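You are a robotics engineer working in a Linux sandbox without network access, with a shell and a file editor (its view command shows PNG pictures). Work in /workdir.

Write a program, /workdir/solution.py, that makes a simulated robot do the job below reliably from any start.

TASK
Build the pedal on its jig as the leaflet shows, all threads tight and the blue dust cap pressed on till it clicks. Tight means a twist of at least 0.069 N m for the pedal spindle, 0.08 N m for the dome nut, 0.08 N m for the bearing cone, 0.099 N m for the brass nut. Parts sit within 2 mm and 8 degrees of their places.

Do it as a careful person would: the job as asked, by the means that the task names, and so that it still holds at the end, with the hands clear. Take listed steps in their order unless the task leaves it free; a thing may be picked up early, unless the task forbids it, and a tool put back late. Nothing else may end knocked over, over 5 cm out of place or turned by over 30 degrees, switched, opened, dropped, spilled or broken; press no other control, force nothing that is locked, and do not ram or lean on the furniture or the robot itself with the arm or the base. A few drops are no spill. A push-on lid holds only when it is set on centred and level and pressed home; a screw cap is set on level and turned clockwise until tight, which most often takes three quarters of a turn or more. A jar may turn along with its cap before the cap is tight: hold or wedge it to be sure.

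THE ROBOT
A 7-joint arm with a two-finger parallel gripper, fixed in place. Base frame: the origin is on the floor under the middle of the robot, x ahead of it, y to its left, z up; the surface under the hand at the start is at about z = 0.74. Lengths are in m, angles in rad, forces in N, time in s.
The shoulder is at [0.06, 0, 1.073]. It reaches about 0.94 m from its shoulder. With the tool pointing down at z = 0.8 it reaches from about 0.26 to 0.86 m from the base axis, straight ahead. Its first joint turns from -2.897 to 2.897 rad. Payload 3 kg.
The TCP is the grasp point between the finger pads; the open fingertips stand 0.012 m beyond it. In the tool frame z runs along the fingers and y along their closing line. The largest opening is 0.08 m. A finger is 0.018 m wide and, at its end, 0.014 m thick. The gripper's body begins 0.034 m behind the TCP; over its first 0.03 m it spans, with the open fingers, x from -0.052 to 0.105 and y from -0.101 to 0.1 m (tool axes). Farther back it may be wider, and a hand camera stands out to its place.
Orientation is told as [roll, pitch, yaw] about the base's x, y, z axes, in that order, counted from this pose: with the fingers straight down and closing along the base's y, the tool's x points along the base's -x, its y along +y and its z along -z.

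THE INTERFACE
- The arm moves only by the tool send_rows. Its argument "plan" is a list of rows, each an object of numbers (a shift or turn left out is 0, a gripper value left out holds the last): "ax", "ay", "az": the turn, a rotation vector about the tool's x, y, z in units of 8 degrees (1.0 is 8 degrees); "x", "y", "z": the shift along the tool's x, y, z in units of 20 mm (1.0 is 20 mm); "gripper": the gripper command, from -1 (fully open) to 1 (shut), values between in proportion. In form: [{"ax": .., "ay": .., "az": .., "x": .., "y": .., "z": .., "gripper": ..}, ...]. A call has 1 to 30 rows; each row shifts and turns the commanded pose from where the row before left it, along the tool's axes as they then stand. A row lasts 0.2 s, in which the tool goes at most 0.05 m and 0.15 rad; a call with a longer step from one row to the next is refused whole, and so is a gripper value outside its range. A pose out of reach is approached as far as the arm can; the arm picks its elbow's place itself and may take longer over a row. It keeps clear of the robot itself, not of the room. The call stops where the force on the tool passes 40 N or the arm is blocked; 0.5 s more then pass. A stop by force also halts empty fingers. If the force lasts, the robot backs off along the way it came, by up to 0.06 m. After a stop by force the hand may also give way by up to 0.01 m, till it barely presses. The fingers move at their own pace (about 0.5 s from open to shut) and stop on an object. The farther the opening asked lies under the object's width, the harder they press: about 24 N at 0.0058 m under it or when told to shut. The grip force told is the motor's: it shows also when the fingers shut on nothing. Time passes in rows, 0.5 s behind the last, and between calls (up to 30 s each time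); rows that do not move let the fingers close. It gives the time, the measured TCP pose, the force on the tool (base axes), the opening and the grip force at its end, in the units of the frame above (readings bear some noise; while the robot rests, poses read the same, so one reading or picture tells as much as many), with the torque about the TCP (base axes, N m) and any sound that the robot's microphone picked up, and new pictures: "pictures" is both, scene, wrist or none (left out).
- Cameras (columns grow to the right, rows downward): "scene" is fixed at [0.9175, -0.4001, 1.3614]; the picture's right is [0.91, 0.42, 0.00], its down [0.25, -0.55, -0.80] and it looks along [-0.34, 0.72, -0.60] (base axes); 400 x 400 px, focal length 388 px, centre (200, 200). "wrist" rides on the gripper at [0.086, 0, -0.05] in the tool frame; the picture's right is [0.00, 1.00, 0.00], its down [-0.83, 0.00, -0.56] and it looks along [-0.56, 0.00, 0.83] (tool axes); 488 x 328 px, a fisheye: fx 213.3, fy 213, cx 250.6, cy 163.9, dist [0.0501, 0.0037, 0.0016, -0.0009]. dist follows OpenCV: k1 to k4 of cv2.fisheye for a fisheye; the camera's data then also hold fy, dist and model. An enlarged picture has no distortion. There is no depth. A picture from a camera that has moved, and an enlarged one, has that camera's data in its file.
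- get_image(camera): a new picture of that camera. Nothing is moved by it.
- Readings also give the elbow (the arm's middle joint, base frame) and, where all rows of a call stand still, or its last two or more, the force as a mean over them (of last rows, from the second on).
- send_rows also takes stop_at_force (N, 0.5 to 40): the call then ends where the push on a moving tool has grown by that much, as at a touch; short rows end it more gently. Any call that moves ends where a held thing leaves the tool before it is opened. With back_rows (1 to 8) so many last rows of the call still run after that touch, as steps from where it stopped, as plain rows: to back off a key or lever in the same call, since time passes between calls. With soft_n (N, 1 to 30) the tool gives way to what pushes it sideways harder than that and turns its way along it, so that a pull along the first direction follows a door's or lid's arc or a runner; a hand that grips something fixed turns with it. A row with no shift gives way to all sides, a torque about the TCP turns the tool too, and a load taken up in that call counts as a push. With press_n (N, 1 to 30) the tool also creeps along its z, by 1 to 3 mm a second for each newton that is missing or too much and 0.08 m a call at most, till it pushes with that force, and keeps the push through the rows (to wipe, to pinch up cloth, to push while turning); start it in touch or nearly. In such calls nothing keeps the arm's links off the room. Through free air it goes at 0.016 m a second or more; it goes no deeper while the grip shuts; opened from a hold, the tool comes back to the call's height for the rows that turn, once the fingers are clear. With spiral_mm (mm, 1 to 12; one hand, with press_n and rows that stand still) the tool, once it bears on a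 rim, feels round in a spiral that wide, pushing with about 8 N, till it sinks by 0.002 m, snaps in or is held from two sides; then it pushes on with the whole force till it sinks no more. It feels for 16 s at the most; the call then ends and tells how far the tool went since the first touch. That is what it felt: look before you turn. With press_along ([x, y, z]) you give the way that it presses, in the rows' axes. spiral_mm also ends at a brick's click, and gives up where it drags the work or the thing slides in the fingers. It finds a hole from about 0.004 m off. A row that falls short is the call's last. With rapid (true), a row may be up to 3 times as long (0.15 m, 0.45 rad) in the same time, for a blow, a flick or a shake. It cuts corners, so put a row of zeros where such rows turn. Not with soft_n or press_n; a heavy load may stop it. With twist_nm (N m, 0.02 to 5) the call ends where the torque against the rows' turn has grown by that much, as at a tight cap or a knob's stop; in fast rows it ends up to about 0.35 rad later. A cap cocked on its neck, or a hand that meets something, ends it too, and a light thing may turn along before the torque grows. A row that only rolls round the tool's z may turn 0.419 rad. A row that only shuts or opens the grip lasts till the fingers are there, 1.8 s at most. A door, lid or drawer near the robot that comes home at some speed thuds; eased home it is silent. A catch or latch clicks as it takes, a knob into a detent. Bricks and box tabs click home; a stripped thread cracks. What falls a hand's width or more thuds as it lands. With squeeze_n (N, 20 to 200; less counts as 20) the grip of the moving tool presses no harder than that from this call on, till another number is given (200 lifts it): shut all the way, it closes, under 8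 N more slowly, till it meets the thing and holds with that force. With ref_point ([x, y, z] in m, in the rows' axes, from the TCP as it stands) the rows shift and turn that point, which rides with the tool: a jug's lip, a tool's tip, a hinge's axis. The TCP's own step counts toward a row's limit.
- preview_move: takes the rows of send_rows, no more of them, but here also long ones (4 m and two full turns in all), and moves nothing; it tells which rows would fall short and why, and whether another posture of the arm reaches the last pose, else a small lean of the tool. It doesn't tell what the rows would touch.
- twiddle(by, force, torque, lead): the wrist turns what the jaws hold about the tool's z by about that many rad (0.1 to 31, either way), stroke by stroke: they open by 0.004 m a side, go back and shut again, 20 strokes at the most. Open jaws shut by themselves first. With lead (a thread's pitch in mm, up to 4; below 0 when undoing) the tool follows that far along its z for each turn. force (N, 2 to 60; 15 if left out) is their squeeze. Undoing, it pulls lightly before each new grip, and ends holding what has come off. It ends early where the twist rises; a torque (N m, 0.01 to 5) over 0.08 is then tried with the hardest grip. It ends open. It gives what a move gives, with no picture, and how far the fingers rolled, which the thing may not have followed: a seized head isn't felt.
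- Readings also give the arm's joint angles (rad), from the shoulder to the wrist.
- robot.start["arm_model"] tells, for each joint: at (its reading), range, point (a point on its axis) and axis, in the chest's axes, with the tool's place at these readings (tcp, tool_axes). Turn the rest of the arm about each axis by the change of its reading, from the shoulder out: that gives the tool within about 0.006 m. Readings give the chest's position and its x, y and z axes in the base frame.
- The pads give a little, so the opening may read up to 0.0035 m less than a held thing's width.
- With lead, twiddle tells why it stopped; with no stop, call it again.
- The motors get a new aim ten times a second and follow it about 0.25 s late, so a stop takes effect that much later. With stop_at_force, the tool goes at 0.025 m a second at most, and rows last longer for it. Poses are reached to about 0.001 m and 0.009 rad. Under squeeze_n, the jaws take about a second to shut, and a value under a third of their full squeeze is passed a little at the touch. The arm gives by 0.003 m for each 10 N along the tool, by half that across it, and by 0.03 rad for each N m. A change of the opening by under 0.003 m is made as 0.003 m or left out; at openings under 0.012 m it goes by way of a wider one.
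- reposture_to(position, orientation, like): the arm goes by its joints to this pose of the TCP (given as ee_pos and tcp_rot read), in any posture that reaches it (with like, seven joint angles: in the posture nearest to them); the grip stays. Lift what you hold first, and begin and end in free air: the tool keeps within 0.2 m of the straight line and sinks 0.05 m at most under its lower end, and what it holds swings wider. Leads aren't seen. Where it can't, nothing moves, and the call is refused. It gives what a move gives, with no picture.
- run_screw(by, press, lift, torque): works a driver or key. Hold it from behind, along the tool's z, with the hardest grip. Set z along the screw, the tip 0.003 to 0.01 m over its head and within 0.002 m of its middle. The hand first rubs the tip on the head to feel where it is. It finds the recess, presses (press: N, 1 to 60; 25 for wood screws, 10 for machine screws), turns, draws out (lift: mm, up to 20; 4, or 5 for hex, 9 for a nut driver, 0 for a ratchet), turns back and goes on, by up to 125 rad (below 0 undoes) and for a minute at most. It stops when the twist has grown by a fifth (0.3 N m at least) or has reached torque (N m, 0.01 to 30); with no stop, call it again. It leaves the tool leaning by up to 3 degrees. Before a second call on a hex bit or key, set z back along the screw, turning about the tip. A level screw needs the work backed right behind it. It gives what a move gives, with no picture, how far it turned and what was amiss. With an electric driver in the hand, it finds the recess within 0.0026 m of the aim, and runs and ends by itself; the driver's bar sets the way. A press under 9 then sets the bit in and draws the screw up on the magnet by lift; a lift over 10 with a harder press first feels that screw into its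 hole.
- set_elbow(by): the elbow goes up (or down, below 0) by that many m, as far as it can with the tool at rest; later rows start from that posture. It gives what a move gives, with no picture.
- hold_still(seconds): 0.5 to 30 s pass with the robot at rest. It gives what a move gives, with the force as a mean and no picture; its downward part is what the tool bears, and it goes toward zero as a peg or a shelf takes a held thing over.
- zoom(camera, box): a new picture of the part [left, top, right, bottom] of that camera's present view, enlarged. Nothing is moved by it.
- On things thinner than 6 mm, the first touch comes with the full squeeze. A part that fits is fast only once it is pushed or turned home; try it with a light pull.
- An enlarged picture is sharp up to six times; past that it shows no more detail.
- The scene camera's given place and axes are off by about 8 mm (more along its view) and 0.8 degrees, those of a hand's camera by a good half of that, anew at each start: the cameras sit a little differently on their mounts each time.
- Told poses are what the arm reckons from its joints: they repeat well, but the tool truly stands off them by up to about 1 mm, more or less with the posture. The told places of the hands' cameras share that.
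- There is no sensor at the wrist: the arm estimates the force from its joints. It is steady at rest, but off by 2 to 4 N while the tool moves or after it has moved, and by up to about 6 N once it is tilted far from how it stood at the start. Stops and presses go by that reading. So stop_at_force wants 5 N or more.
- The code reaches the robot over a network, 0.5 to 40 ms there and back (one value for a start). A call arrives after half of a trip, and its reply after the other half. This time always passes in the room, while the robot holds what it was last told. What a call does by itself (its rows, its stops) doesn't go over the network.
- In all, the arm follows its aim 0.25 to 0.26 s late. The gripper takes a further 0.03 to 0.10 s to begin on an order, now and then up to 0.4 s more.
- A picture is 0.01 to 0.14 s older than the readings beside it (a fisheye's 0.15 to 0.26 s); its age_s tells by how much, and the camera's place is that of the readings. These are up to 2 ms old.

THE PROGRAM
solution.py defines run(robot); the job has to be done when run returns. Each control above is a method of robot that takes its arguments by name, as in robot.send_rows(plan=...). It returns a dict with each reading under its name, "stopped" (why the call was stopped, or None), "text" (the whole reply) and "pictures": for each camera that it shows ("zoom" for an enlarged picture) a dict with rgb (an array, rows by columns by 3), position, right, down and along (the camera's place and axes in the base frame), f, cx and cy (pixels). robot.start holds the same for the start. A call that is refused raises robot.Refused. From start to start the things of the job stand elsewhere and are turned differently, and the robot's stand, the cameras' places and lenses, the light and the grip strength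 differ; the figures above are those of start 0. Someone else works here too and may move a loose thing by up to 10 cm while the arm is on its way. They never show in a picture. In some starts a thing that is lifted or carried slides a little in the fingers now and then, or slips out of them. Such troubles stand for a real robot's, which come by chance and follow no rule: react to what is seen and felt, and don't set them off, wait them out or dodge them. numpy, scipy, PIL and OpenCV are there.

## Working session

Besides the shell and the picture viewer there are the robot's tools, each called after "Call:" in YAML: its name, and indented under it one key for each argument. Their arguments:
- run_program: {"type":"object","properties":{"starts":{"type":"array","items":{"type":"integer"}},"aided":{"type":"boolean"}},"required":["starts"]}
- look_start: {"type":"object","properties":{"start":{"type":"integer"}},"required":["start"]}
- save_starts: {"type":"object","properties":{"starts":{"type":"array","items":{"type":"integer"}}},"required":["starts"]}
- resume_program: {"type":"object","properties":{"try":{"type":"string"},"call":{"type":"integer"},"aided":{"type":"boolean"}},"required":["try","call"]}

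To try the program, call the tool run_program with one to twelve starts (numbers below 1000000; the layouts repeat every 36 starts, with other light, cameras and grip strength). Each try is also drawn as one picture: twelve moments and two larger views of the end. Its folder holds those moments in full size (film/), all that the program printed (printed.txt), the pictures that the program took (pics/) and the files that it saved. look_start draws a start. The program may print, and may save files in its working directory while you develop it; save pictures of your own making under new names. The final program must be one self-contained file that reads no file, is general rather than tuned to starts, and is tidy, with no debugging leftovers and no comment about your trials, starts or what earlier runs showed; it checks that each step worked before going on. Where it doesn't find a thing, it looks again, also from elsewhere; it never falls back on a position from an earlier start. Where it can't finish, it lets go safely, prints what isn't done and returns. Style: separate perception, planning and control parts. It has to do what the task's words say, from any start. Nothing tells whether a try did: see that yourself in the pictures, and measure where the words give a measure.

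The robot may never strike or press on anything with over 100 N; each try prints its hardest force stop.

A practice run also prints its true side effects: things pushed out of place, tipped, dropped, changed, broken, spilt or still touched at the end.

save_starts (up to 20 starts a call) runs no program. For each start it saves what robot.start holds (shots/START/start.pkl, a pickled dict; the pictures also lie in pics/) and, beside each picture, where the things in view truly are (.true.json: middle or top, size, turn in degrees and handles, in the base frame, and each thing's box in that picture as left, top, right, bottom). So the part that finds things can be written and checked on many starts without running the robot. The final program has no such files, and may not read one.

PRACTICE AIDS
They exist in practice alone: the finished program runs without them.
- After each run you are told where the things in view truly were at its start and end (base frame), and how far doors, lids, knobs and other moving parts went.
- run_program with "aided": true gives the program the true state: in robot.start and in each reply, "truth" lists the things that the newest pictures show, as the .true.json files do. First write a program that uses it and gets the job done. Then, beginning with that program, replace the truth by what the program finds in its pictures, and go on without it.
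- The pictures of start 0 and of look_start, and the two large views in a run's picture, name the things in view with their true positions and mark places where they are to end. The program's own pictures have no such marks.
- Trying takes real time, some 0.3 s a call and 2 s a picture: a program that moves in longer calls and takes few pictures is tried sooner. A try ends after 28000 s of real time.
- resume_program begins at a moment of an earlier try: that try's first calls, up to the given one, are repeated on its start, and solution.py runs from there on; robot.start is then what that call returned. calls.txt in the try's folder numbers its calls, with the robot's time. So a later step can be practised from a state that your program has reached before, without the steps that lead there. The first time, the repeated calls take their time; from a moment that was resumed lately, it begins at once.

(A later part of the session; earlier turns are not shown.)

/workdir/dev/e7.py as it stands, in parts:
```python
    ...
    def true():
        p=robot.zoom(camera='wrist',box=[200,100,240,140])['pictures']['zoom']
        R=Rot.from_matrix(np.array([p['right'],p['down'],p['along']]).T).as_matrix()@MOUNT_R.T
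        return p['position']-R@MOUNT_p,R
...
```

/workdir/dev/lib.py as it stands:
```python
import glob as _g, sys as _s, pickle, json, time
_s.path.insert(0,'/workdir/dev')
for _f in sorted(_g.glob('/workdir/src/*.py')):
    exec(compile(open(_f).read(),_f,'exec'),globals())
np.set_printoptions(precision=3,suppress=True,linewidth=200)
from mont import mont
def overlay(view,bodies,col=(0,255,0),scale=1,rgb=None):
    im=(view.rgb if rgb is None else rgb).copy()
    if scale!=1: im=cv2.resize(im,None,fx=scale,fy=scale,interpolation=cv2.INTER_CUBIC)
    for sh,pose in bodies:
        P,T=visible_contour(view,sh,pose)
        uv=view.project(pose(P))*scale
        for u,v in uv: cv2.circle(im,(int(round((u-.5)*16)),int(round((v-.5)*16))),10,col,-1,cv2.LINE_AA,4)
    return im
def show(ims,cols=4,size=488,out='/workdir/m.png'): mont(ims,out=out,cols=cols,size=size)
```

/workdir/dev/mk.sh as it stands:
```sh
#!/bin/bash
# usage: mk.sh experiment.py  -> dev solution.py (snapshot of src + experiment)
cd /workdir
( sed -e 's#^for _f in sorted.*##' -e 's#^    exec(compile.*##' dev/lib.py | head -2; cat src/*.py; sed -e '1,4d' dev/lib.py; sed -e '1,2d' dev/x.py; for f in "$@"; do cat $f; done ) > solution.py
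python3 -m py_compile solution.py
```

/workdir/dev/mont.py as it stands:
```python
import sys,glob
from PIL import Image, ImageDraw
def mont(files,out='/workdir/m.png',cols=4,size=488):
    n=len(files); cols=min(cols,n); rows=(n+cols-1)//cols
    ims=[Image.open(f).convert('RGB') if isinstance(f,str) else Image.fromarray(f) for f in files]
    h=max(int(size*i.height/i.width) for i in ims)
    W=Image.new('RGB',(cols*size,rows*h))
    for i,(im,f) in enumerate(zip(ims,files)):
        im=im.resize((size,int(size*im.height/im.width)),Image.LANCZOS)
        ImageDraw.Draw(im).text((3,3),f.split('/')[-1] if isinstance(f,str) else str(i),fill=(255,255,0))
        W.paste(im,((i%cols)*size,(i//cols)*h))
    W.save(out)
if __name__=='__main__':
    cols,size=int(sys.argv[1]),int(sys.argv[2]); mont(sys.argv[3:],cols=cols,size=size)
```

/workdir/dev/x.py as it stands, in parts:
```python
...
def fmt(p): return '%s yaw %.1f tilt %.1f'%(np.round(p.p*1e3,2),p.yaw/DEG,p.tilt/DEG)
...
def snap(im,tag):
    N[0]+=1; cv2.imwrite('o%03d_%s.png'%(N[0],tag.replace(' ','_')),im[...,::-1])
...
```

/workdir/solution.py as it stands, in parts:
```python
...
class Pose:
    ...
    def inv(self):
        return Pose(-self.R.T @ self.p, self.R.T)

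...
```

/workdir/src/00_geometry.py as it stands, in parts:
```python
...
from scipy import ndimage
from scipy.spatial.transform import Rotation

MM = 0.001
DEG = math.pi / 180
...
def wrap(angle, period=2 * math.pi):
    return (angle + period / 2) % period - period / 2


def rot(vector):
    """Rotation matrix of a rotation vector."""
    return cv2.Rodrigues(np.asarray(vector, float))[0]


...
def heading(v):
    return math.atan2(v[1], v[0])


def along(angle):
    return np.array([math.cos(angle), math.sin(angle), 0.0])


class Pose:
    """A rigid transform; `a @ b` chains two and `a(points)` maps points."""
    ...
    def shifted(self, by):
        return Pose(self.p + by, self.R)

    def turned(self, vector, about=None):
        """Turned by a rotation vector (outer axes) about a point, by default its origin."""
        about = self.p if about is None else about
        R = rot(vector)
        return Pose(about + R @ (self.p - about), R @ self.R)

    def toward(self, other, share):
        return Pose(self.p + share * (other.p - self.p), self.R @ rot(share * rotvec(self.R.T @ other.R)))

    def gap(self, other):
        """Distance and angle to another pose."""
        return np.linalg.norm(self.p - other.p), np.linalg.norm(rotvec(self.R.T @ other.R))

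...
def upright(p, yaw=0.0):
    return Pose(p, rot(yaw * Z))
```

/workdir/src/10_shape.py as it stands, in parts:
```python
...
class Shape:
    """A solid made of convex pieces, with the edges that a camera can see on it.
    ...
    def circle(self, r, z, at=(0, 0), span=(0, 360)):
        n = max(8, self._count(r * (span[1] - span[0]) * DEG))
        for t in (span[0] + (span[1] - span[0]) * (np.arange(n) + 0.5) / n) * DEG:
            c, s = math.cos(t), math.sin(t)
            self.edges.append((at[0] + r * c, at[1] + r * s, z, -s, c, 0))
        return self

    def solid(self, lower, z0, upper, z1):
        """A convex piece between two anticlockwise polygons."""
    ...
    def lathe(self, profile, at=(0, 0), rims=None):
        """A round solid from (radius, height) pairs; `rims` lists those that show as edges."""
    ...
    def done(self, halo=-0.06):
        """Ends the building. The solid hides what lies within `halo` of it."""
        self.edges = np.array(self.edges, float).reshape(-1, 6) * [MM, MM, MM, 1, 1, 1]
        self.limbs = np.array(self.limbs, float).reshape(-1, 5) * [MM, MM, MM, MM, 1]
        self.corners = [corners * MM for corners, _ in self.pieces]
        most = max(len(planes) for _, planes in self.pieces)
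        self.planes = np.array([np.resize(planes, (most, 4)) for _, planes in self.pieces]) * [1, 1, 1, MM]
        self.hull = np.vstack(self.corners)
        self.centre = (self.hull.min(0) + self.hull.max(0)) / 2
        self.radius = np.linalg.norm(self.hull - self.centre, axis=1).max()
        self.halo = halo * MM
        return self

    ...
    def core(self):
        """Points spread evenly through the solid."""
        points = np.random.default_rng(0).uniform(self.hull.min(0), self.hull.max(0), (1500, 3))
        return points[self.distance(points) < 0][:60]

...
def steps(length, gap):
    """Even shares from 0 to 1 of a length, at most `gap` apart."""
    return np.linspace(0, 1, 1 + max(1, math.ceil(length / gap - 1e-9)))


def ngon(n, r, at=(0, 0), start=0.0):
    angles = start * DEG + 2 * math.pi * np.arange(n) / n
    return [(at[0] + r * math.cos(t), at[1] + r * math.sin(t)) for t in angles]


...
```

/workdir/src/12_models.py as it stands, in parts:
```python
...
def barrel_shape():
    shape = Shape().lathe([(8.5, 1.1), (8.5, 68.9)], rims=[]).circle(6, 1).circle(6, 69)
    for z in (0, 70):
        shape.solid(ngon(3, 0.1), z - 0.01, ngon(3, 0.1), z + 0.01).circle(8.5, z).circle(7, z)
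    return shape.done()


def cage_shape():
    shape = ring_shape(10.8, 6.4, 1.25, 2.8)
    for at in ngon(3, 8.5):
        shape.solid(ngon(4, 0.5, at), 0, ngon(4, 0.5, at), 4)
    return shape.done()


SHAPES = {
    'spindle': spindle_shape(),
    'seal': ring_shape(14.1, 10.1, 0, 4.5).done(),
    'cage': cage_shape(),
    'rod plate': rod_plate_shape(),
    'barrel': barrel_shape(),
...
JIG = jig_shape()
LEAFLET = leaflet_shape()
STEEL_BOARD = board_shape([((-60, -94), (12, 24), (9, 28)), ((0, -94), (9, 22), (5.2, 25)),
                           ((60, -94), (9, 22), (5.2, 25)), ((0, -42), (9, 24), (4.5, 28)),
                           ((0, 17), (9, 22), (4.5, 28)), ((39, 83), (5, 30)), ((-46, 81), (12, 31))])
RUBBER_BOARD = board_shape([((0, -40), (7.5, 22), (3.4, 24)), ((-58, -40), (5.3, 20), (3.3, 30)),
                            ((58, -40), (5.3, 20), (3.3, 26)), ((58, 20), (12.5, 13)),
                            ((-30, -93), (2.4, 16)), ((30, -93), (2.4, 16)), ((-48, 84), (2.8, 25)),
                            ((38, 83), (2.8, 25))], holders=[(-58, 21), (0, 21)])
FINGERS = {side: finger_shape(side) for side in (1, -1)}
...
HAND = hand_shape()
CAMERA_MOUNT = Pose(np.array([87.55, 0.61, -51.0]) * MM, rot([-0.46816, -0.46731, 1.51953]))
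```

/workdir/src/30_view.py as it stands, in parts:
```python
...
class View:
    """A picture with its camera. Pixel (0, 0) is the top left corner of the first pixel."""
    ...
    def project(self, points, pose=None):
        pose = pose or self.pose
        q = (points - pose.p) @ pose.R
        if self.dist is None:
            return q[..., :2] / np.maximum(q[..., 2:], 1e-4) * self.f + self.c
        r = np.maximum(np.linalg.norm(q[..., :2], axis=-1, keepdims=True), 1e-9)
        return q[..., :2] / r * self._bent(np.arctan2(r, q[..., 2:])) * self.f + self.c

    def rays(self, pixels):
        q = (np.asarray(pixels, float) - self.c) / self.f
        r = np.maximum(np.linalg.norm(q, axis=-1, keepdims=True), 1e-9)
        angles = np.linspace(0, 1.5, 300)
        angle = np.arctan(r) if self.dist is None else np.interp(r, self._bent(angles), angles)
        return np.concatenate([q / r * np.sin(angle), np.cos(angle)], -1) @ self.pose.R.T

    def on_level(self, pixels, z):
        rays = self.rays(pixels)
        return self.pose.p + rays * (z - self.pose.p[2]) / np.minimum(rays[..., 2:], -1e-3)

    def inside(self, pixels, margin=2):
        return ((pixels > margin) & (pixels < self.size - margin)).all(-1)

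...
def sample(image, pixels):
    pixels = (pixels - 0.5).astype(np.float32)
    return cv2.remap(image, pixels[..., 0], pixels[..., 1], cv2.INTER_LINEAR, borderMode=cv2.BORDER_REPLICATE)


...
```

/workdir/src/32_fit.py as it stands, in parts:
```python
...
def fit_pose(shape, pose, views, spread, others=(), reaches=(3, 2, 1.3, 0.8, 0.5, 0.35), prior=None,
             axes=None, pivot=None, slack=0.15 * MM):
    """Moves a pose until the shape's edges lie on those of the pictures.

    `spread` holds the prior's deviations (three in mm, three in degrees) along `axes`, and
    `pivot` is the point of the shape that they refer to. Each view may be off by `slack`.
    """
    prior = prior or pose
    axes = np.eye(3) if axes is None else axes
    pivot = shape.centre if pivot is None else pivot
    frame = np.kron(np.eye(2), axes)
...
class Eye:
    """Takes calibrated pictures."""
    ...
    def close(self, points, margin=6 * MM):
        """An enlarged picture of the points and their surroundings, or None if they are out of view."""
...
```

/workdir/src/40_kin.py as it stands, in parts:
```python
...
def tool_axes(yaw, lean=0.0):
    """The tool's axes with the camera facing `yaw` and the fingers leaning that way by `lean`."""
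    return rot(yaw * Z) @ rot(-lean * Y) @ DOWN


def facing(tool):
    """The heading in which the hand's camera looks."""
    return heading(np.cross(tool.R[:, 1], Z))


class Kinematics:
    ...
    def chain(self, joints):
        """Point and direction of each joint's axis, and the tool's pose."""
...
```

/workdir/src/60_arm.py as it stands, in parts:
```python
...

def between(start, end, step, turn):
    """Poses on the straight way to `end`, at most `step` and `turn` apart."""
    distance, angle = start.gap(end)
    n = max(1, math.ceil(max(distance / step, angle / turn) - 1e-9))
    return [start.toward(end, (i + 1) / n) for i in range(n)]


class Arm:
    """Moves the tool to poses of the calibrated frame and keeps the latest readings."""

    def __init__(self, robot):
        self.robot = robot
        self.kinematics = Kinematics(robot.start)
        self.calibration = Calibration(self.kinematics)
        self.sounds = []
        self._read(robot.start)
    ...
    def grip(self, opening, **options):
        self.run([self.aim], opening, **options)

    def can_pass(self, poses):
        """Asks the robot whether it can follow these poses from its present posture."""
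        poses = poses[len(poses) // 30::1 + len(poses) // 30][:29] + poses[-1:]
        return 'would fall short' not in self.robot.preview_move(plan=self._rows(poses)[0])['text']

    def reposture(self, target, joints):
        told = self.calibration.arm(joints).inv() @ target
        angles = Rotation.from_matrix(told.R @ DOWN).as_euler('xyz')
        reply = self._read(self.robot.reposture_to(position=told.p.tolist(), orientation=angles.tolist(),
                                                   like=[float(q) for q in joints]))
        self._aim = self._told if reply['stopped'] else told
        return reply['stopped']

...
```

```bash
cd /workdir; python3 - <<'E'
p='/workdir/src/10_shape.py'; s=open(p).read()
s=s.replace('''        self.hull = np.vstack(self.corners)
        self.centre = (self.hull.min(0) + self.hull.max(0)) / 2
''','''        points = np.vstack(self.corners + [self.edges[:, :3]])
        self.hull = points[ConvexHull(points).vertices]
        self.low, self.high = points.min(0), points.max(0)
        self.centre = (self.low + self.high) / 2
''').replace("uniform(self.hull.min(0), self.hull.max(0), (1500, 3))","uniform(self.low, self.high, (1500, 3))")
open(p,'w').write(s)
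p='/workdir/src/00_geometry.py'; s=open(p).read()
s=s.replace("from scipy.spatial.transform","from scipy.spatial import ConvexHull\nfrom scipy.spatial.transform")
open(p,'w').write(s)
p='/workdir/src/12_models.py'; s=open(p).read()
s=s.replace('''    shape = Shape().lathe([(8.5, 1.1), (8.5, 68.9)], rims=[]).circle(6, 1).circle(6, 69)
    for z in (0, 70):
        shape.solid(ngon(3, 0.1), z - 0.01, ngon(3, 0.1), z + 0.01).circle(8.5, z).circle(7, z)
''','''    shape = Shape().lathe([(8.5, 1.1), (8.5, 68.9)], rims=[]).circle(6, 1).circle(6, 69)
    for z in (0, 70):
        shape.circle(8.5, z).circle(7, z)
''').replace('''def cage_shape():
''','''def cage_shape():
    """The brass ring, with three of its balls to rest on."""
''')
open(p,'w').write(s)
E
cat > /tmp/a.py <<'E'
exec(open('/workdir/dev/lib.py').read())
st=pickle.load(open('/workdir/shots/0/start.pkl','rb')); k=Kinematics(st)
P,A,T=k.chain(np.array(st['joint angles'])); print(P,A,T.p,k.limits)
# stable rests
for n,com in (('rod plate',(0,0,24)),('dome nut',(0,0,5.5)),('cone',(0,0,5)),('spindle',(0,0,50)),('cup plate',(0,0,1.6))):
    s=SHAPES[n]; h=ConvexHull(s.hull); com=np.array(com)*MM; out={}
    for eq,sim in zip(h.equations,h.simplices):
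        nrm=eq[:3]; q=com-(nrm@com+eq[3])*nrm; tri=s.hull[sim]
        w=np.linalg.lstsq(np.vstack([tri.T,np.ones(3)]),np.r_[q,1],rcond=None)[0]
        if (w>-1e-3).all() and nrm[0]<1e-3 and nrm[1]<1e-3: out[tuple(np.round(-nrm,2))]=round(-(nrm@com+eq[3])*1e3,1)
    print(n,{tuple(map(float,k)):float(v) for k,v in out.items()})
for i in range(20):
    T={}
    for c in ('scene','wrist'):
        for t in json.load(open(f'/workdir/shots/{i}/pics/000_{c}.true.json'))['things']: T[(t['name'],tuple(t['centre']))]=t
    print(i,[(t['name'][:5],t['tilt'],t['foot_top_z']) for t in T.values() if t.get('tilt',0)>1])
E
python3 /tmp/a.py
```

```text
[[ 0.06   0.     1.073]
 [ 0.06   0.     1.073]
 [ 0.047 -0.021  1.388]
 [ 0.089  0.05   1.394]
 [ 0.27   0.361  1.237]
 [ 0.27   0.361  1.237]
 [ 0.314  0.437  1.13 ]] [[ 0.     0.     1.   ]
 [-0.85   0.527  0.   ]
 [-0.041 -0.065  0.997]
 [-0.864  0.503 -0.002]
 [ 0.409  0.701 -0.584]
 [-0.864  0.504 -0.001]
 [-0.    -0.001 -1.   ]] [0.314 0.437 1.03 ] [[-2.862  2.862]
 [-1.728  1.728]
 [-2.862  2.862]
 [ 0.105  3.037]
 [-2.862  2.862]
 [-0.576  3.124]
 [-3.648  2.077]]
rod plate {(0.98, 0.0, -0.19): 43.9, (0.0, 0.98, -0.18): 13.7, (0.0, 0.0, 1.0): 24.0, (-0.0, 0.0, -1.0): 61.8}
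dome nut {(0.5, 0.87, 0.0): 5.5, (-0.0, -0.0, 1.0): 5.5, (1.0, -0.0, -0.0): 5.5, (-0.0, 0.0, -1.0): 6.5}
cone {(0.96, -0.0, -0.29): 9.2, (0.48, 0.83, -0.29): 9.2, (0.89, 0.44, -0.14): 9.6, (0.01, 0.99, -0.14): 9.6, (0.08, 0.99, -0.15): 9.6, (0.83, 0.53, -0.14): 9.6, (0.86, 0.49, -0.14): 9.6, (0.77, 0.61, -0.15): 9.5, (0.0, -0.0, -1.0): 7.0, (0.0, -0.0, 1.0): 5.0}
spindle {(0.26, 0.96, -0.09): 10.4, (0.29, 0.95, -0.09): 10.4, (0.17, 0.98, -0.09): 10.4, (0.68, 0.72, -0.09): 10.4, (0.59, 0.8, -0.09): 10.4, (0.39, 0.91, -0.09): 10.4, (0.06, 0.99, -0.08): 10.4, (0.52, 0.85, -0.08): 10.4, (0.47, 0.88, -0.08): 10.4, (0.99, 0.12, -0.09): 10.4, (0.76, 0.64, -0.09): 10.4, (0.7, 0.7, -0.09): 10.4, (0.83, 0.55, -0.08): 10.4, (0.89, 0.45, -0.08): 10.4, (0.94, 0.34, -0.09): 10.4, (0.97, 0.23, -0.09): 10.4, (0.96, 0.26, -0.09): 10.4, (1.0, 0.03, -0.08): 10.4, (0.0, -0.0, 1.0): 50.0, (-0.0, 0.0, -1.0): 78.9}
cup plate {(1.0, -0.0, -0.0): 48.0, (0.0, 0.0, 1.0): 1.6, (0.07, 1.0, -0.0): 17.0, (0.02, 1.0, -0.0): 17.0, (0.0, 0.0, -1.0): 4.2}
0 []
1 [('rubbe', 90, [0.74, 0.769])]
2 []
3 []
4 [('rod p', 4, [0.745, 0.838])]
5 [('rod p', 100, [0.726, 0.775]), ('rubbe', 90, [0.74, 0.766]), ('blue ', 90, [0.736, 0.774])]
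6 [('rod p', 6, [0.736, 0.832]), ('blue ', 180, [0.74, 0.769])]
7 [('rod p', 7, [0.736, 0.833])]
8 [('rod p', 100, [0.726, 0.775]), ('blue ', 180, [0.74, 0.769])]
9 [('rubbe', 90, [0.74, 0.766])]
10 [('rod p', 93, [0.736, 0.774])]
11 [('blue ', 23, [0.738, 0.78])]
12 []
13 [('rubbe', 90, [0.74, 0.766])]
14 []
15 []
16 [('dome ', 90, [0.737, 0.754])]
17 []
18 []
19 [('rod p', 8, [0.735, 0.834])]
```

```bash
cd /workdir; cat > src/20_world.py <<'E'

class Thing:
    """Something on the bench. It has no pose while its place is unknown."""

    def __init__(self, name, shape, pose=None, deck=None):
        self.name, self.shape, self.pose = name, shape, pose
        self.deck = deck    # half length, half width and height of a flat top that things can stand on

    @property
    def centre(self):
        return self.pose(self.shape.centre)


class World:
    """What the robot knows of the bench."""

    def __init__(self):
        self.level = 0.74
        self.jig = Thing('jig', JIG, deck=(0.056, 0.037, 0.012))
        self.leaflet = Thing('leaflet', LEAFLET)
        self.boards = [Thing('steel board', STEEL_BOARD, deck=(0.087, 0.117, 0.01)),
                       Thing('rubber board', RUBBER_BOARD, deck=(0.087, 0.117, 0.01))]
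        self.clutter = []
        self.parts = []

    def known(self, without=()):
        things = [self.jig, self.leaflet] + self.boards + self.clutter + self.parts
        return [thing for thing in things if thing.pose is not None and thing not in without]

    def bodies(self, without=()):
        return [(thing.shape, thing.pose) for thing in self.known(without)]

    def floor(self, points):
        """Height of the table, board or jig base under each point."""
        heights = np.full(np.shape(points)[:-1], self.level)
        for thing in [self.jig] + self.boards:
            if thing.pose is not None:
                local = (points - thing.pose.p) @ thing.pose.R
                heights[(np.abs(local[..., :2]) < thing.deck[:2]).all(-1)] = self.level + thing.deck[2]
        return heights

E
cat > src/42_space.py <<'E'

class Space:
    """The bench as an obstacle to the hand, the arm and what the hand holds."""

    def __init__(self, world, kinematics, bodies):
        self.world, self.kinematics = world, kinematics
        cloud = np.vstack([np.zeros((0, 3))] + [pose(shape.skin) for shape, pose in bodies])
        self.cloud = cloud[np.argsort(cloud[:, 2])]
        self.heights = self.cloud[:, 2].copy()

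    def touches(self, shape, pose, margin, floor_margin=None):
        corners = pose(shape.hull)
        low, high = corners.min(0) - margin, corners.max(0) + margin
        if low[2] < self.world.level + 0.015:
            if (corners[:, 2] - self.world.floor(corners)).min() < (margin if floor_margin is None else floor_margin):
                return True
        near = self.cloud[slice(*np.searchsorted(self.heights, [low[2], high[2]]))]
        near = near[(near[:, 0] > low[0]) & (near[:, 0] < high[0])]
        near = (near[(near[:, 1] > low[1]) & (near[:, 1] < high[1])] - pose.p) @ pose.R
        near = near[((near > shape.low - margin) & (near < shape.high + margin)).all(1)]
        return len(near) > 0 and shape.distance(near).min() < margin

    def hand_fits(self, tool, opening, margin=MM):
        """Whether the fingers keep the margin, and the rest of the hand a little more."""
        return not (any(self.touches(FINGERS[side], tool @ Pose(side * opening / 2 * Y), margin, 0.6 * margin)
                        for side in FINGERS) or self.touches(HAND, tool, margin + 1.5 * MM))

    def arm_fits(self, joints):
        points, _, tool = self.kinematics.chain(joints)
        elbow, wrist, flange = points[3], points[5], tool([0, 0, -0.207])
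        for a, b, radius in ((elbow, wrist, 0.085), (wrist, flange, 0.07)):
            lowest = min(a[2], b[2]) - radius
            near = self.cloud[np.searchsorted(self.heights, lowest):] - a
            share = np.clip(near @ (b - a) / ((b - a) @ (b - a)), 0, 1)
            if lowest < self.world.level or (np.linalg.norm(near - np.outer(share, b - a), axis=1) < radius).any():
                return False
        return True

    def posture(self, tool):
        """A posture that reaches the pose with the arm clear of everything, or None."""
        joints = self.kinematics.posture(tool)
        return joints if joints is not None and self.arm_fits(joints) else None

    def route(self, start, joints, goal, goal_joints, opening, load=None):
        """Poses that lead up, across and down to the goal, crossing as low as is safe.

        `load` is the shape and the hold of what the hand carries.
        """
        turn = wrap(facing(goal) - facing(start))
        change = goal_joints - joints
        turn += 2 * math.pi * round((change[0] + change[2] - change[6] - turn) / (2 * math.pi))
        unturned = Pose(goal.p, rot(-turn * Z) @ goal.R)
        distance, angle = start.gap(unturned)
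        margin = 12 * MM if distance > 0.02 or abs(turn) + angle > 0.2 else 2 * MM

        def crossing(height, shares):
            rise = np.array([max(height - start.p[2], 0), max(height - goal.p[2], 0)])
            return [start.toward(unturned, s).turned(s * turn * Z).shifted(rise @ [1 - s, s] * Z) for s in shares]

        def free(tool):
            return self.hand_fits(tool, opening, margin) and not (
                load and self.touches(load[0], tool @ load[1], margin * 0.7))

        travel = np.linalg.norm((goal.p - start.p)[:2]) + 0.12 * (abs(turn) + angle)
        height = min(start.p[2], goal.p[2])
        while height < self.world.level + 0.42 and not all(map(free, crossing(height, steps(travel, 0.02)))):
            height += 0.015
        shares = steps(max(distance / 0.036, (abs(turn) + angle) / 0.135), 1)
        across = crossing(height, shares)
        up = between(start, across[0], 0.03, 1) + across[:1] if across[0].p[2] > start.p[2] else []
        down = across[-1:] + between(across[-1], goal, 0.03, 1) if across[-1].p[2] > goal.p[2] else []
        return up + across[1:] + down

E
python3 - <<'E'
p='/workdir/src/60_arm.py'; s=open(p).read()
i=s.index("def between"); j=s.index("class Arm:")
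b=s[i:j]; s=s[:i]+s[j:]; open(p,'w').write(s)
p='/workdir/src/00_geometry.py'; s=open(p).read()
s=s.rstrip()+"\n\n\n"+b.rstrip()+"\n\n"; open(p,'w').write(s)
p='/workdir/src/32_fit.py'; s=open(p).read()
s=s.rstrip()+'''

    def panorama(self, frame, span, pixel=0.5 * MM):
        """Joins enlarged pictures into one that looks straight down on a rectangle of the bench."""
        wide = self.wide()
        eye, R = wide.pose.p, frame.R * [1, -1, -1]
        size = np.round(np.array(span) / pixel).astype(int)
        centre = size / 2 - ((frame.p - eye) @ R)[:2] / pixel
        total = np.zeros((size[1], size[0], 4), np.float32)
        view = View(dict(rgb=total[..., :3], position=eye, right=R[:, 0], down=R[:, 1], along=R[:, 2],
                         f=(eye[2] - frame.p[2]) / pixel, cx=centre[0], cy=centre[1]))
        cuts = [steps(length, 0.24) * n for length, n in zip(span, size)]
        for xs, ys in itertools.product(*[zip(cut, cut[1:]) for cut in cuts]):
            corners = np.array(list(itertools.product(xs, ys)))
            tile = self.close(view.on_level(corners, frame.p[2]), 12 * MM)
            if tile is None:
                continue
            probes = np.stack(np.meshgrid(*[np.linspace(10, n - 10, 30) for n in tile.size]), -1)
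            seen = wide.project(tile.pose.p + tile.rays(probes))
            gains = sample(wide.rgb, seen).sum(2) / (sample(tile.rgb, probes).sum(2) + 1.0)
            fade = [np.clip(np.minimum(np.arange(n), np.arange(n)[::-1]) / 40, 0, 1) for n in tile.size[::-1]]
            layer = np.dstack([tile.rgb * np.median(gains), np.ones(tile.size[::-1])]) * np.outer(*fade)[..., None]
            source = tile.project(view.on_level(corners, frame.p[2]))
            warp = cv2.getPerspectiveTransform(np.float32(source - 0.5), np.float32(corners - 0.5))
            total += cv2.warpPerspective(layer.astype(np.float32), warp, tuple(map(int, size)))
        view.rgb = np.clip(total[..., :3] / np.maximum(total[..., 3:], 1e-6), 0, 255).astype(np.uint8)
        return view

'''
open(p,'w').write(s)
E
cat > dev/a1.py <<'E'
def chroma(rgb):
    log=np.log(cv2.GaussianBlur(rgb.astype(np.float32),(0,0),0.7)+6); return log.mean(2),log[...,0]-log[...,1],log[...,2]-log[...,1]
def rough(view,level):
    xs=np.arange(-1.0,1.0,0.004); grid=np.stack([*np.meshgrid(xs,xs),np.full((len(xs),)*2,level+0.012)],-1)
    px=view.project(grid); ok=view.inside(px)&((grid-view.pose.p)@view.pose.R[:,2]>0.05)
    L,u,v=[sample(c,px) for c in chroma(view.rgb)]
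    teal=((u<-0.12)&(abs(v)<0.3)&(v<-0.6*u+0.05)&ok).astype(np.float32); wood=((u>0.05)&(v<-0.17)&(u-v>0.33)&ok).astype(np.float32)
    f=lambda a,r:cv2.blur(a,(r,r))
    sc=f(teal,21)*((f(wood,61)*61**2-f(wood,35)*35**2)/(61**2-35**2))**2*(np.hypot(grid[...,0],grid[...,1])<0.95)
    return grid[np.unravel_index(sc.argmax(),sc.shape)]-[0,0,0.012]
def run(robot):
    arm=Arm(robot); eye=Eye(robot,arm); kin=arm.kinematics; world=World(); out={'pano':[],'jig':[],'fing':[],'wide':[]}
    c=rough(View(robot.start['pictures']['scene']),0.74)
    no=int(os.getcwd().split('start')[-1]); T=json.load(open(f'/workdir/shots/{no}/pics/000_scene.true.json'))['things']
    yaw={7:180,18:-94}.get(no,-45)*DEG; jig=upright(c,yaw)
    world.leaflet.pose=jig@Pose([0,0.13,0.02]); space=Space(world,kin,world.bodies())
    def go(T):
        q=space.posture(T)
        if q is None or not space.hand_fits(T,0.08,0.01): log('skip',fmt(T)); return False
        t=time.process_time(); path=space.route(arm.aim,arm.joints,T,q,arm.opening); t=time.process_time()-t
        ok=arm.can_pass(path)
        st=arm.run(path) if ok else arm.reposture(T,q)
        log('go',len(path),'cpu %.2f'%t,ok,st,'dq',arm.joints-q,'err',arm.pose.gap(T),arm.reply['time']); return True
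    def cam(p,yaw,z,lean=0):
        R=tool_axes(yaw,lean); p=p-R@CAMERA_MOUNT.p; p[2]=z; return Pose(p,R)
    def pano(frame,span):
        v=eye.panorama(frame,span); w=eye.wide(); v.real=w.pose; v.joints=w.joints; out['pano'].append(v); out['wide'].append(w); snap(v.rgb,'pano')
    b=heading(c); go(cam(c-0.15*along(b),b,1.05)); pano(upright(c+0.025*along(b),b-math.pi/2),(0.64,0.45))
    f=yaw+math.pi/2
    for k,(dy,lean,back,z) in enumerate([(0,20,.19,.91),(55,0,.1,.89),(105,0,.1,.88),(0,0,.09,.88),(-55,0,.1,.89),(-105,0,.1,.88)]):
        if go(cam(c-back*along(f+dy*DEG),f+dy*DEG,z,lean*DEG)): out['jig'].append(eye.close(jig(JIG.hull),12*MM))
        if k<3:
            w=(0.08,0.02,0.05)[k]; arm.grip(w)
            for q in ((1,-1) if w>0.03 else (0,)): out['fing'].append(eye.close(arm.pose([0,q*(w/2+0.006),0]),0.022))
    arm.grip(0.08)
    for x in (0.25,0,-0.25):
        if go(cam(jig([x,-0.15,0]),f,1.05)): pano(jig@Pose([0.8*x,0.025,0]),(0.7,0.45))
    for k in out:
        for v in out[k]: v.hand=(); v._tone=None
    pickle.dump({k:[v.__dict__|{a:(b.p,b.R) for a,b in v.__dict__.items() if isinstance(b,Pose)} for v in out[k]] for k in out}|{'rough':c},open('/workdir/data/a%d.pkl'%no,'wb'))
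    log('cpu',time.process_time(),'real',time.time()-T0)
E
mkdir -p data; dev/mk.sh dev/a1.py
```

```text
(no output)
```

Call:
run_program:
  starts: [0,7]

```text
start 0: the program ran to its end; ended at 44 s after 80 calls; force stops 0; side effects: none; picture: runs/022_start0/film.png
truly, at the start (base frame, m): red seal ring middle [0.394, 0.386, 0.766], turned -51.0 degrees; ball cage middle [0.432, 0.339, 0.764], turned -51.0 degrees; ball cage middle [0.47, 0.292, 0.764], turned -51.0 degrees; rod plate middle [0.611, 0.206, 0.783], turned 101.0 degrees; pedal barrel middle [0.594, 0.418, 0.785], turned -51.0 degrees; rubber block middle [0.733, 0.054, 0.785], turned -12.0 degrees; amber reflector middle [0.759, 0.177, 0.779], turned -45.0 degrees; rubber block middle [0.68, 0.284, 0.785], turned 104.0 degrees; amber reflector middle [0.8, 0.136, 0.779], turned -45.0 degrees; cup plate middle [0.473, 0.372, 0.767], turned -51.0 degrees; cone washer middle [0.758, 0.093, 0.763], turned -45.0 degrees; pedal spindle middle [0.541, 0.484, 0.816], turned -51.0 degrees; dome nut middle [0.869, 0.043, 0.746], turned 23.0 degrees; bearing cone middle [0.717, 0.134, 0.766], turned -45.0 degrees; brass nut middle [0.799, 0.052, 0.763], turned -45.0 degrees; blue dust cap middle [0.737, 0.265, 0.754], turned 114.0 degrees
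truly, at the end (base frame, m): red seal ring middle [0.394, 0.386, 0.766], turned -51.0 degrees; ball cage middle [0.432, 0.339, 0.764], turned -51.0 degrees; ball cage middle [0.47, 0.292, 0.764], turned -51.0 degrees; rod plate middle [0.611, 0.206, 0.783], turned 101.0 degrees; pedal barrel middle [0.594, 0.418, 0.785], turned -51.0 degrees; rubber block middle [0.733, 0.054, 0.785], turned -12.0 degrees; amber reflector middle [0.759, 0.177, 0.779], turned -45.0 degrees; rubber block middle [0.68, 0.284, 0.785], turned 104.0 degrees; amber reflector middle [0.8, 0.136, 0.779], turned -45.0 degrees; cup plate middle [0.473, 0.372, 0.767], turned -51.0 degrees; cone washer middle [0.758, 0.093, 0.763], turned -45.0 degrees; pedal spindle middle [0.541, 0.484, 0.816], turned -51.0 degrees; dome nut middle [0.869, 0.043, 0.746], turned 23.0 degrees; bearing cone middle [0.717, 0.134, 0.766], turned -45.0 degrees; brass nut middle [0.799, 0.052, 0.763], turned -45.0 degrees; blue dust cap middle [0.737, 0.265, 0.754], turned 114.0 degrees

start 7: the program ran to its end; ended at 62 s after 82 calls; force stops 0; side effects: none; picture: runs/022_start7/film.png
truly, at the start (base frame, m): red seal ring middle [0.809, 0.336, 0.766], turned 180.0 degrees; ball cage middle [0.749, 0.336, 0.764], turned 180.0 degrees; ball cage middle [0.689, 0.337, 0.764], turned 180.0 degrees; rod plate middle [0.87, 0.178, 0.784], turned -55.0 degrees; pedal barrel middle [0.709, 0.161, 0.785], turned 180.0 degrees; rubber block middle [0.493, 0.371, 0.775], turned -127.0 degrees; amber reflector middle [0.416, 0.245, 0.779], turned -179.0 degrees; rubber block middle [0.382, -0.015, 0.775], turned -64.0 degrees; amber reflector middle [0.358, 0.244, 0.779], turned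 -179.0 degrees; cup plate middle [0.749, 0.284, 0.767], turned 180.0 degrees; cone washer middle [0.357, 0.304, 0.763], turned -179.0 degrees; pedal spindle middle [0.794, 0.16, 0.816], turned 180.0 degrees; dome nut middle [0.518, 0.25, 0.756], turned -70.0 degrees; dome nut middle [0.276, 0.224, 0.756], turned -61.0 degrees; bearing cone middle [0.415, 0.305, 0.766], turned -179.0 degrees; brass nut middle [0.299, 0.303, 0.763], turned -179.0 degrees
truly, at the end (base frame, m): red seal ring middle [0.809, 0.336, 0.766], turned 180.0 degrees; ball cage middle [0.749, 0.336, 0.764], turned 180.0 degrees; ball cage middle [0.689, 0.337, 0.764], turned 180.0 degrees; rod plate middle [0.87, 0.178, 0.784], turned -55.0 degrees; pedal barrel middle [0.709, 0.161, 0.785], turned 180.0 degrees; rubber block middle [0.493, 0.371, 0.775], turned -127.0 degrees; amber reflector middle [0.416, 0.245, 0.779], turned -179.0 degrees; rubber block middle [0.382, -0.015, 0.775], turned -64.0 degrees; amber reflector middle [0.358, 0.244, 0.779], turned -179.0 degrees; cup plate middle [0.749, 0.284, 0.767], turned 180.0 degrees; cone washer middle [0.357, 0.304, 0.763], turned -179.0 degrees; pedal spindle middle [0.794, 0.16, 0.816], turned 180.0 degrees; dome nut middle [0.518, 0.25, 0.756], turned -70.0 degrees; dome nut middle [0.276, 0.224, 0.756], turned -61.0 degrees; bearing cone middle [0.415, 0.305, 0.766], turned -179.0 degrees; brass nut middle [0.299, 0.303, 0.763], turned -179.0 degrees
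```

```bash
cd /workdir; for s in 0 7; do cat runs/022_start$s/log.txt | cut -c1-170; done; python3 dev/mont.py 2 950 runs/022_start0/o00[1-4]*.png runs/022_start7/o00[24]*.png
```

```text
go 11 cpu 0.00 True None dq [ 0.254  0.005 -0.269  0.001  0.054 -0.001 -0.036] err (np.float64(0.0008209410958963055), np.float64(0.003347655987759698)) 2.8
go 6 cpu 0.00 True None dq [ 0.172  0.005 -0.164 -0.006  0.103  0.012 -0.073] err (np.float64(0.0007996913785310062), np.float64(0.0029610416848069978)) 6.3
go 10 cpu 0.00 True None dq [ 0.107  0.004 -0.117 -0.003  0.08   0.007 -0.049] err (np.float64(0.0002958053824899793), np.float64(0.004294110092617983)) 11.8
go 7 cpu 0.00 True None dq [-0.022  0.     0.024 -0.001 -0.019  0.006  0.007] err (np.float64(0.0006043624225074478), np.float64(0.00755918430473359)) 17.1
go 14 cpu 0.00 True None dq [ 0.269  0.021 -0.297 -0.002  0.222  0.009 -0.135] err (np.float64(0.0003637483432976048), np.float64(0.003709551882234906)) 23.7
go 8 cpu 0.00 True None dq [ 0.437  0.058 -0.482 -0.01   0.346  0.035 -0.213] err (np.float64(0.0007056888512191785), np.float64(0.004002574629642332)) 27.0
go 7 cpu 0.00 True None dq [ 0.533  0.098 -0.599 -0.017  0.471  0.064 -0.285] err (np.float64(0.0006274789684612883), np.float64(0.0028351781092445945)) 30.0
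go 14 cpu 0.01 True None dq [ 0.231  0.03  -0.363 -0.007  0.236  0.019 -0.112] err (np.float64(0.000416311109908541), np.float64(0.00905301800116929)) 35.4
go 7 cpu 0.00 True None dq [ 0.322  0.01  -0.34   0.001  0.065 -0.002 -0.043] err (np.float64(0.0006044465368426075), np.float64(0.004512983054696529)) 39.0
go 7 cpu 0.00 True None dq [ 0.116  0.003 -0.113 -0.001 -0.003 -0.001  0.003] err (np.float64(0.0012859190656956101), np.float64(0.0036559287360935916)) 42.6
cpu 2.118160417 real 102.18951392173767
go 11 cpu 0.01 True None dq [-0.263 -0.008  0.255 -0.001  0.065  0.002 -0.05 ] err (np.float64(0.000855746019004618), np.float64(0.00312847868679106)) 2.8
go 18 cpu 0.01 True None dq [-0.064 -0.056  0.078  0.001 -0.081 -0.016  0.058] err (np.float64(0.0009145503160627583), np.float64(0.0055514989924872965)) 8.4
go 10 cpu 0.00 True None dq [ 0.777  0.085 -0.761 -0.01   0.354  0.03  -0.25 ] err (np.float64(0.0006676617833508082), np.float64(0.005697406814697976)) 13.6
go 7 cpu 0.00 True None dq [ 0.647  0.057 -0.632 -0.008  0.297  0.022 -0.213] err (np.float64(0.0007958831208794477), np.float64(0.005313924134414558)) 18.6
go 14 cpu 0.00 True None dq [ 0.774  0.161 -0.762 -0.023  0.466  0.079 -0.315] err (np.float64(0.0006021627686937244), np.float64(0.00844394644835477)) 24.9
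go 40 cpu 0.01 True None dq [ 0.109  0.006 -0.11  -0.003  0.049  0.001 -0.039] err (np.float64(0.0012130977570466261), np.float64(0.0037274153917776927)) 35.1
go 7 cpu 0.00 True None dq [ 0.205  0.01  -0.204 -0.005  0.101  0.005 -0.075] err (np.float64(0.0011049055665672866), np.float64(0.004568333326043669)) 38.1
go 14 cpu 0.01 True None dq [-0.113  0.018  0.106  0.004  0.056 -0.013 -0.053] err (np.float64(0.0015001999866681643), np.float64(0.006961966852215454)) 43.4
go 47 cpu 0.01 True None dq [-3.001 -1.015  2.753 -0.063  0.663  0.304 -0.436] err (np.float64(0.001735684303091619), np.float64(0.006864385897330614)) 56.8
go 7 cpu 0.00 True None dq [-2.867 -2.16   2.037 -0.101  0.984  0.147 -0.174] err (np.float64(0.0017806178702910252), np.float64(0.002975932454906223)) 60.5
cpu 2.190320844 real 125.37141871452332
```

View /workdir/m.png

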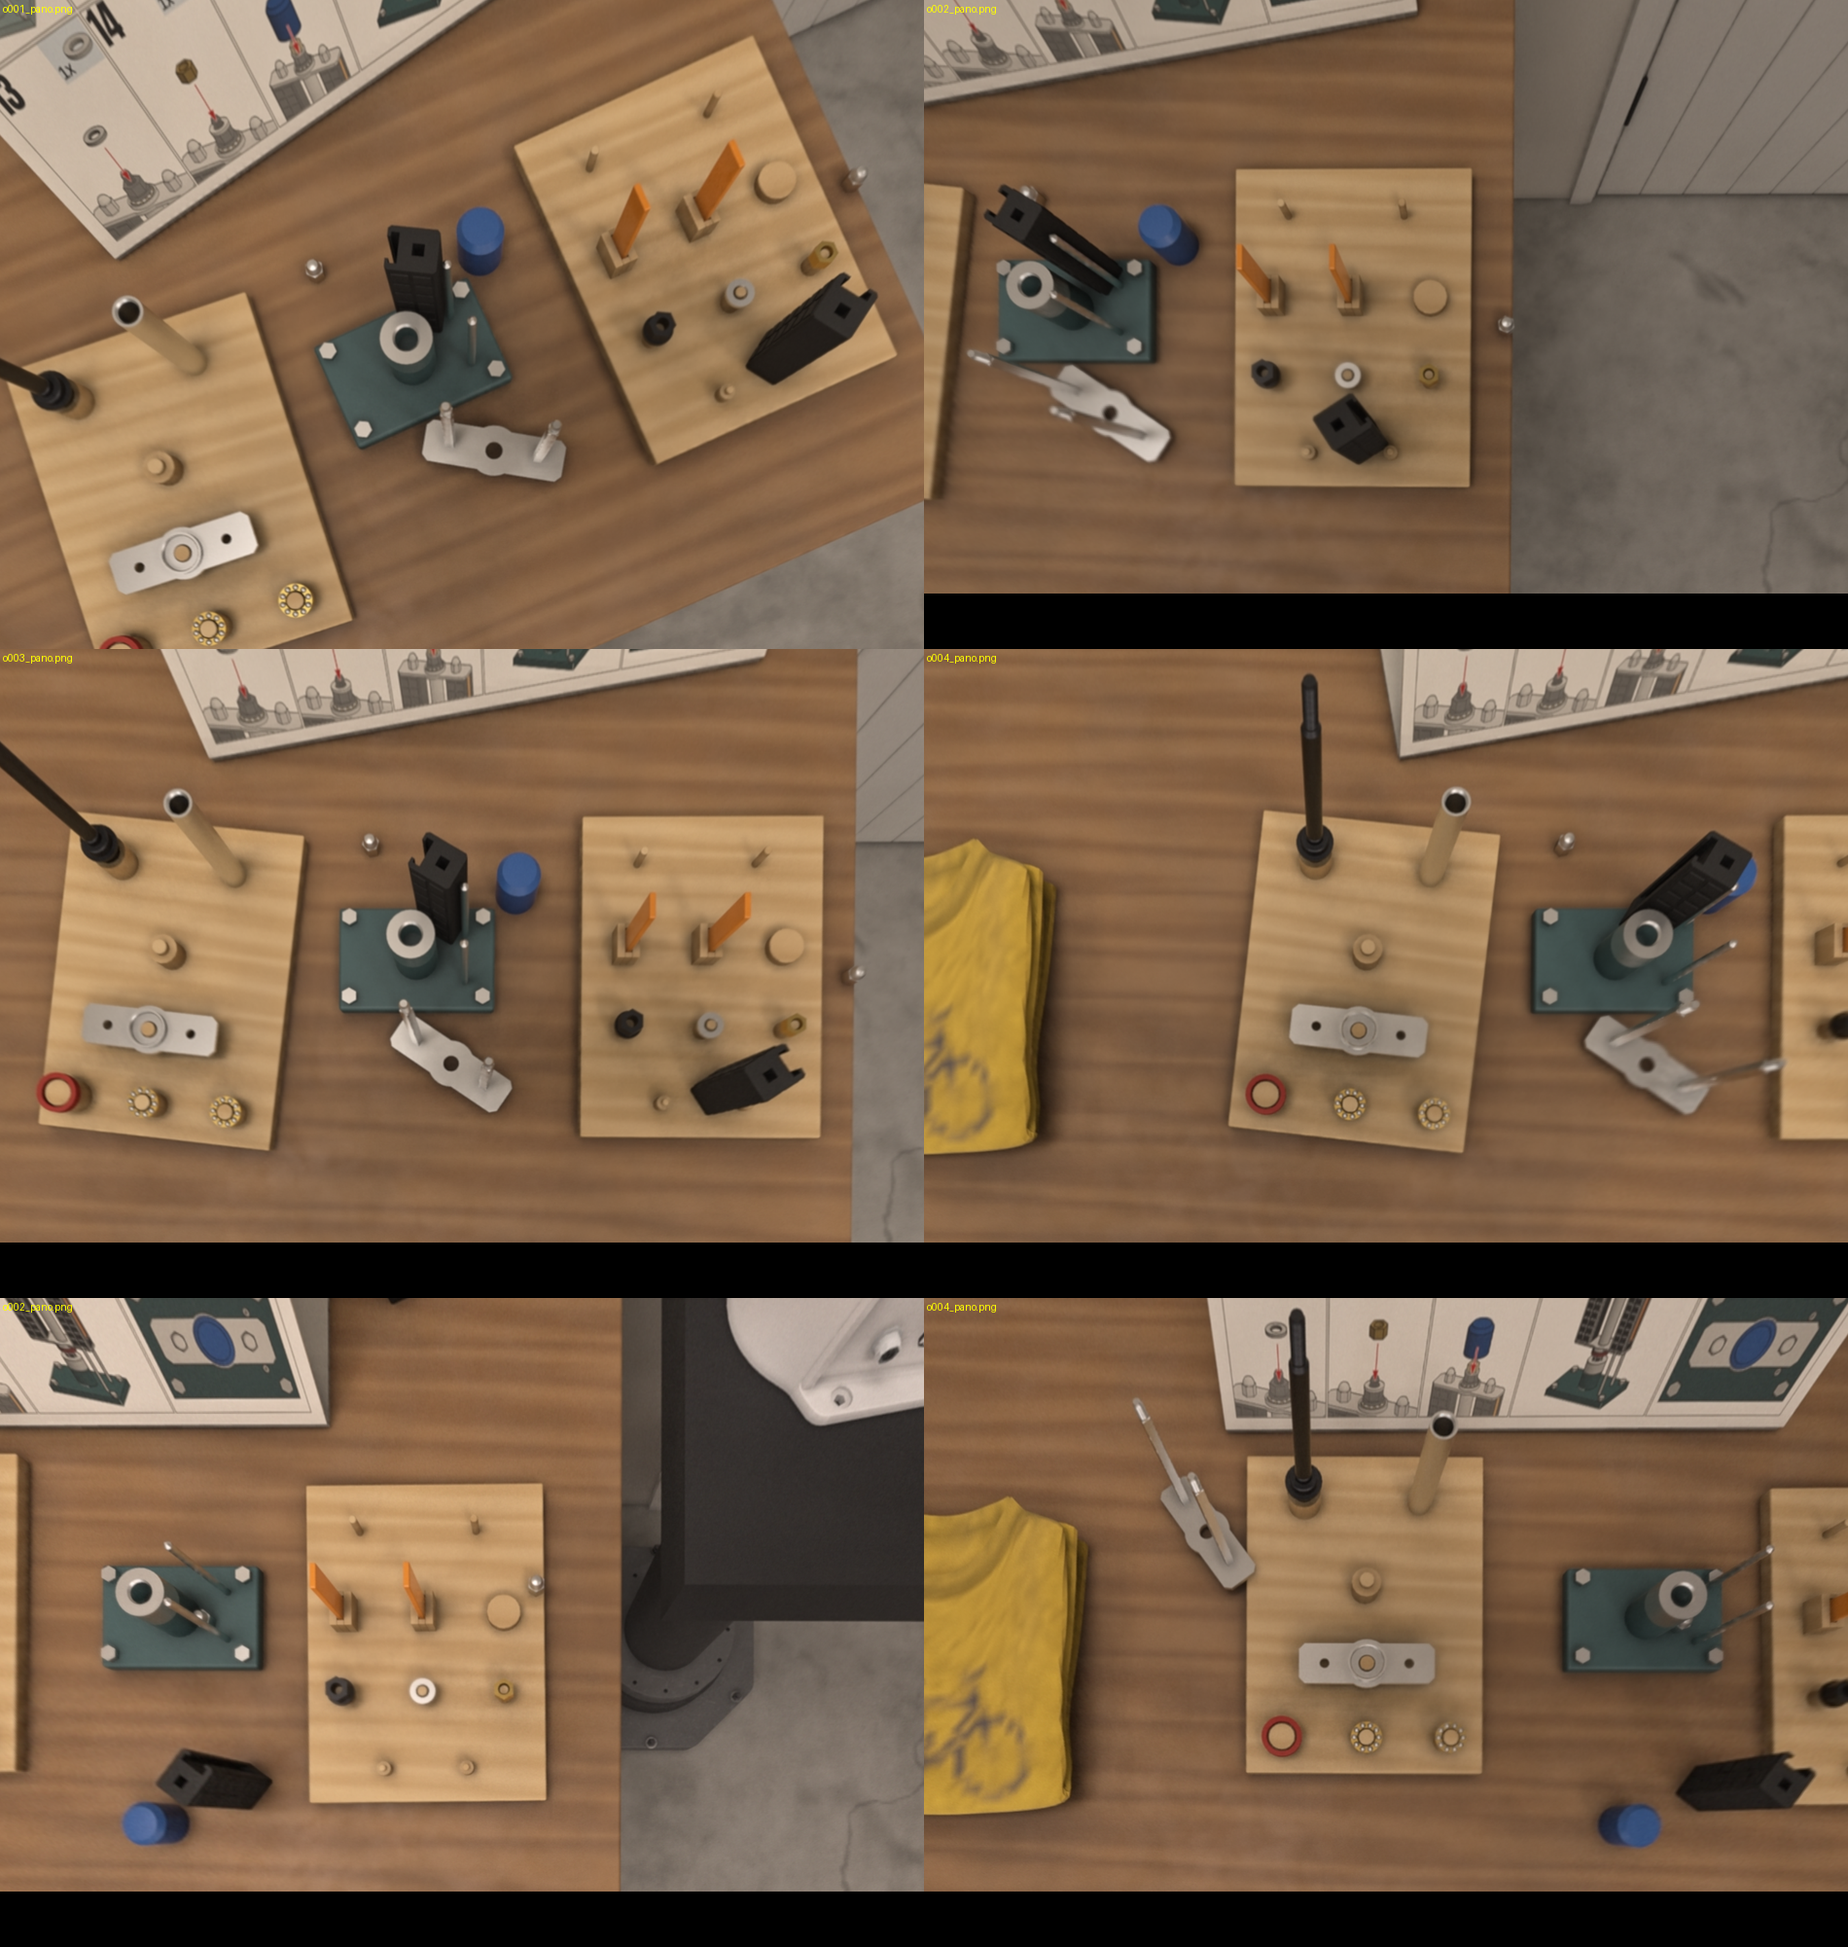

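```bash
cd /workdir; cat > dev/tr.py <<'E'
from lib import *
def truth(i):
    T={}
    for c in ('scene','wrist'):
        for t in json.load(open(f'/workdir/shots/{i}/pics/000_{c}.true.json'))['things']: T[(t['name'],tuple(t['centre']))]=t
    return list(T.values())
E
cat > /tmp/a.py <<'E'
import sys; sys.path.insert(0,'/workdir/dev')
from tr import *
exec(open('/workdir/dev/a1.py').read())
P={}
for i in range(20):
    st=pickle.load(open(f'/workdir/shots/{i}/start.pkl','rb')); c=rough(View(st['pictures']['scene']),0.74); j=upright(c,{7:180,18:-94}.get(i,-45)*DEG).inv()
    for t in truth(i): P.setdefault(t['name'],[]).append(j(t['centre'])[:2]*1e3)
for n,p in P.items():
    p=np.array(p).round().astype(int); print(n,len(p),p.min(0),p.max(0))
E
python3 /tmp/a.py
```

```text
red seal ring 20 [-303 -184] [-223  -79]
ball cage 39 [-250 -199] [-103  -77]
rod plate 20 [-358 -179] [ 19 164]
pedal barrel 20 [-243  -21] [-100   98]
rubber block 40 [ -95 -189] [310 263]
amber reflector 40 [ 93 -52] [221  31]
cup plate 20 [-240 -139] [-156  -28]
cone washer 16 [ 146 -112] [221 -35]
pedal spindle 20 [-323  -11] [-184   93]
dome nut 15 [ -59 -197] [311 100]
bearing cone 20 [  89 -107] [164 -29]
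brass nut 14 [ 204 -116] [279 -35]
blue dust cap 15 [ -57 -189] [298 181]
folded yellow t-shirt 7 [-530  -39] [-487   -8]
steel parts board 4 [-222  -71] [-187    4]
```

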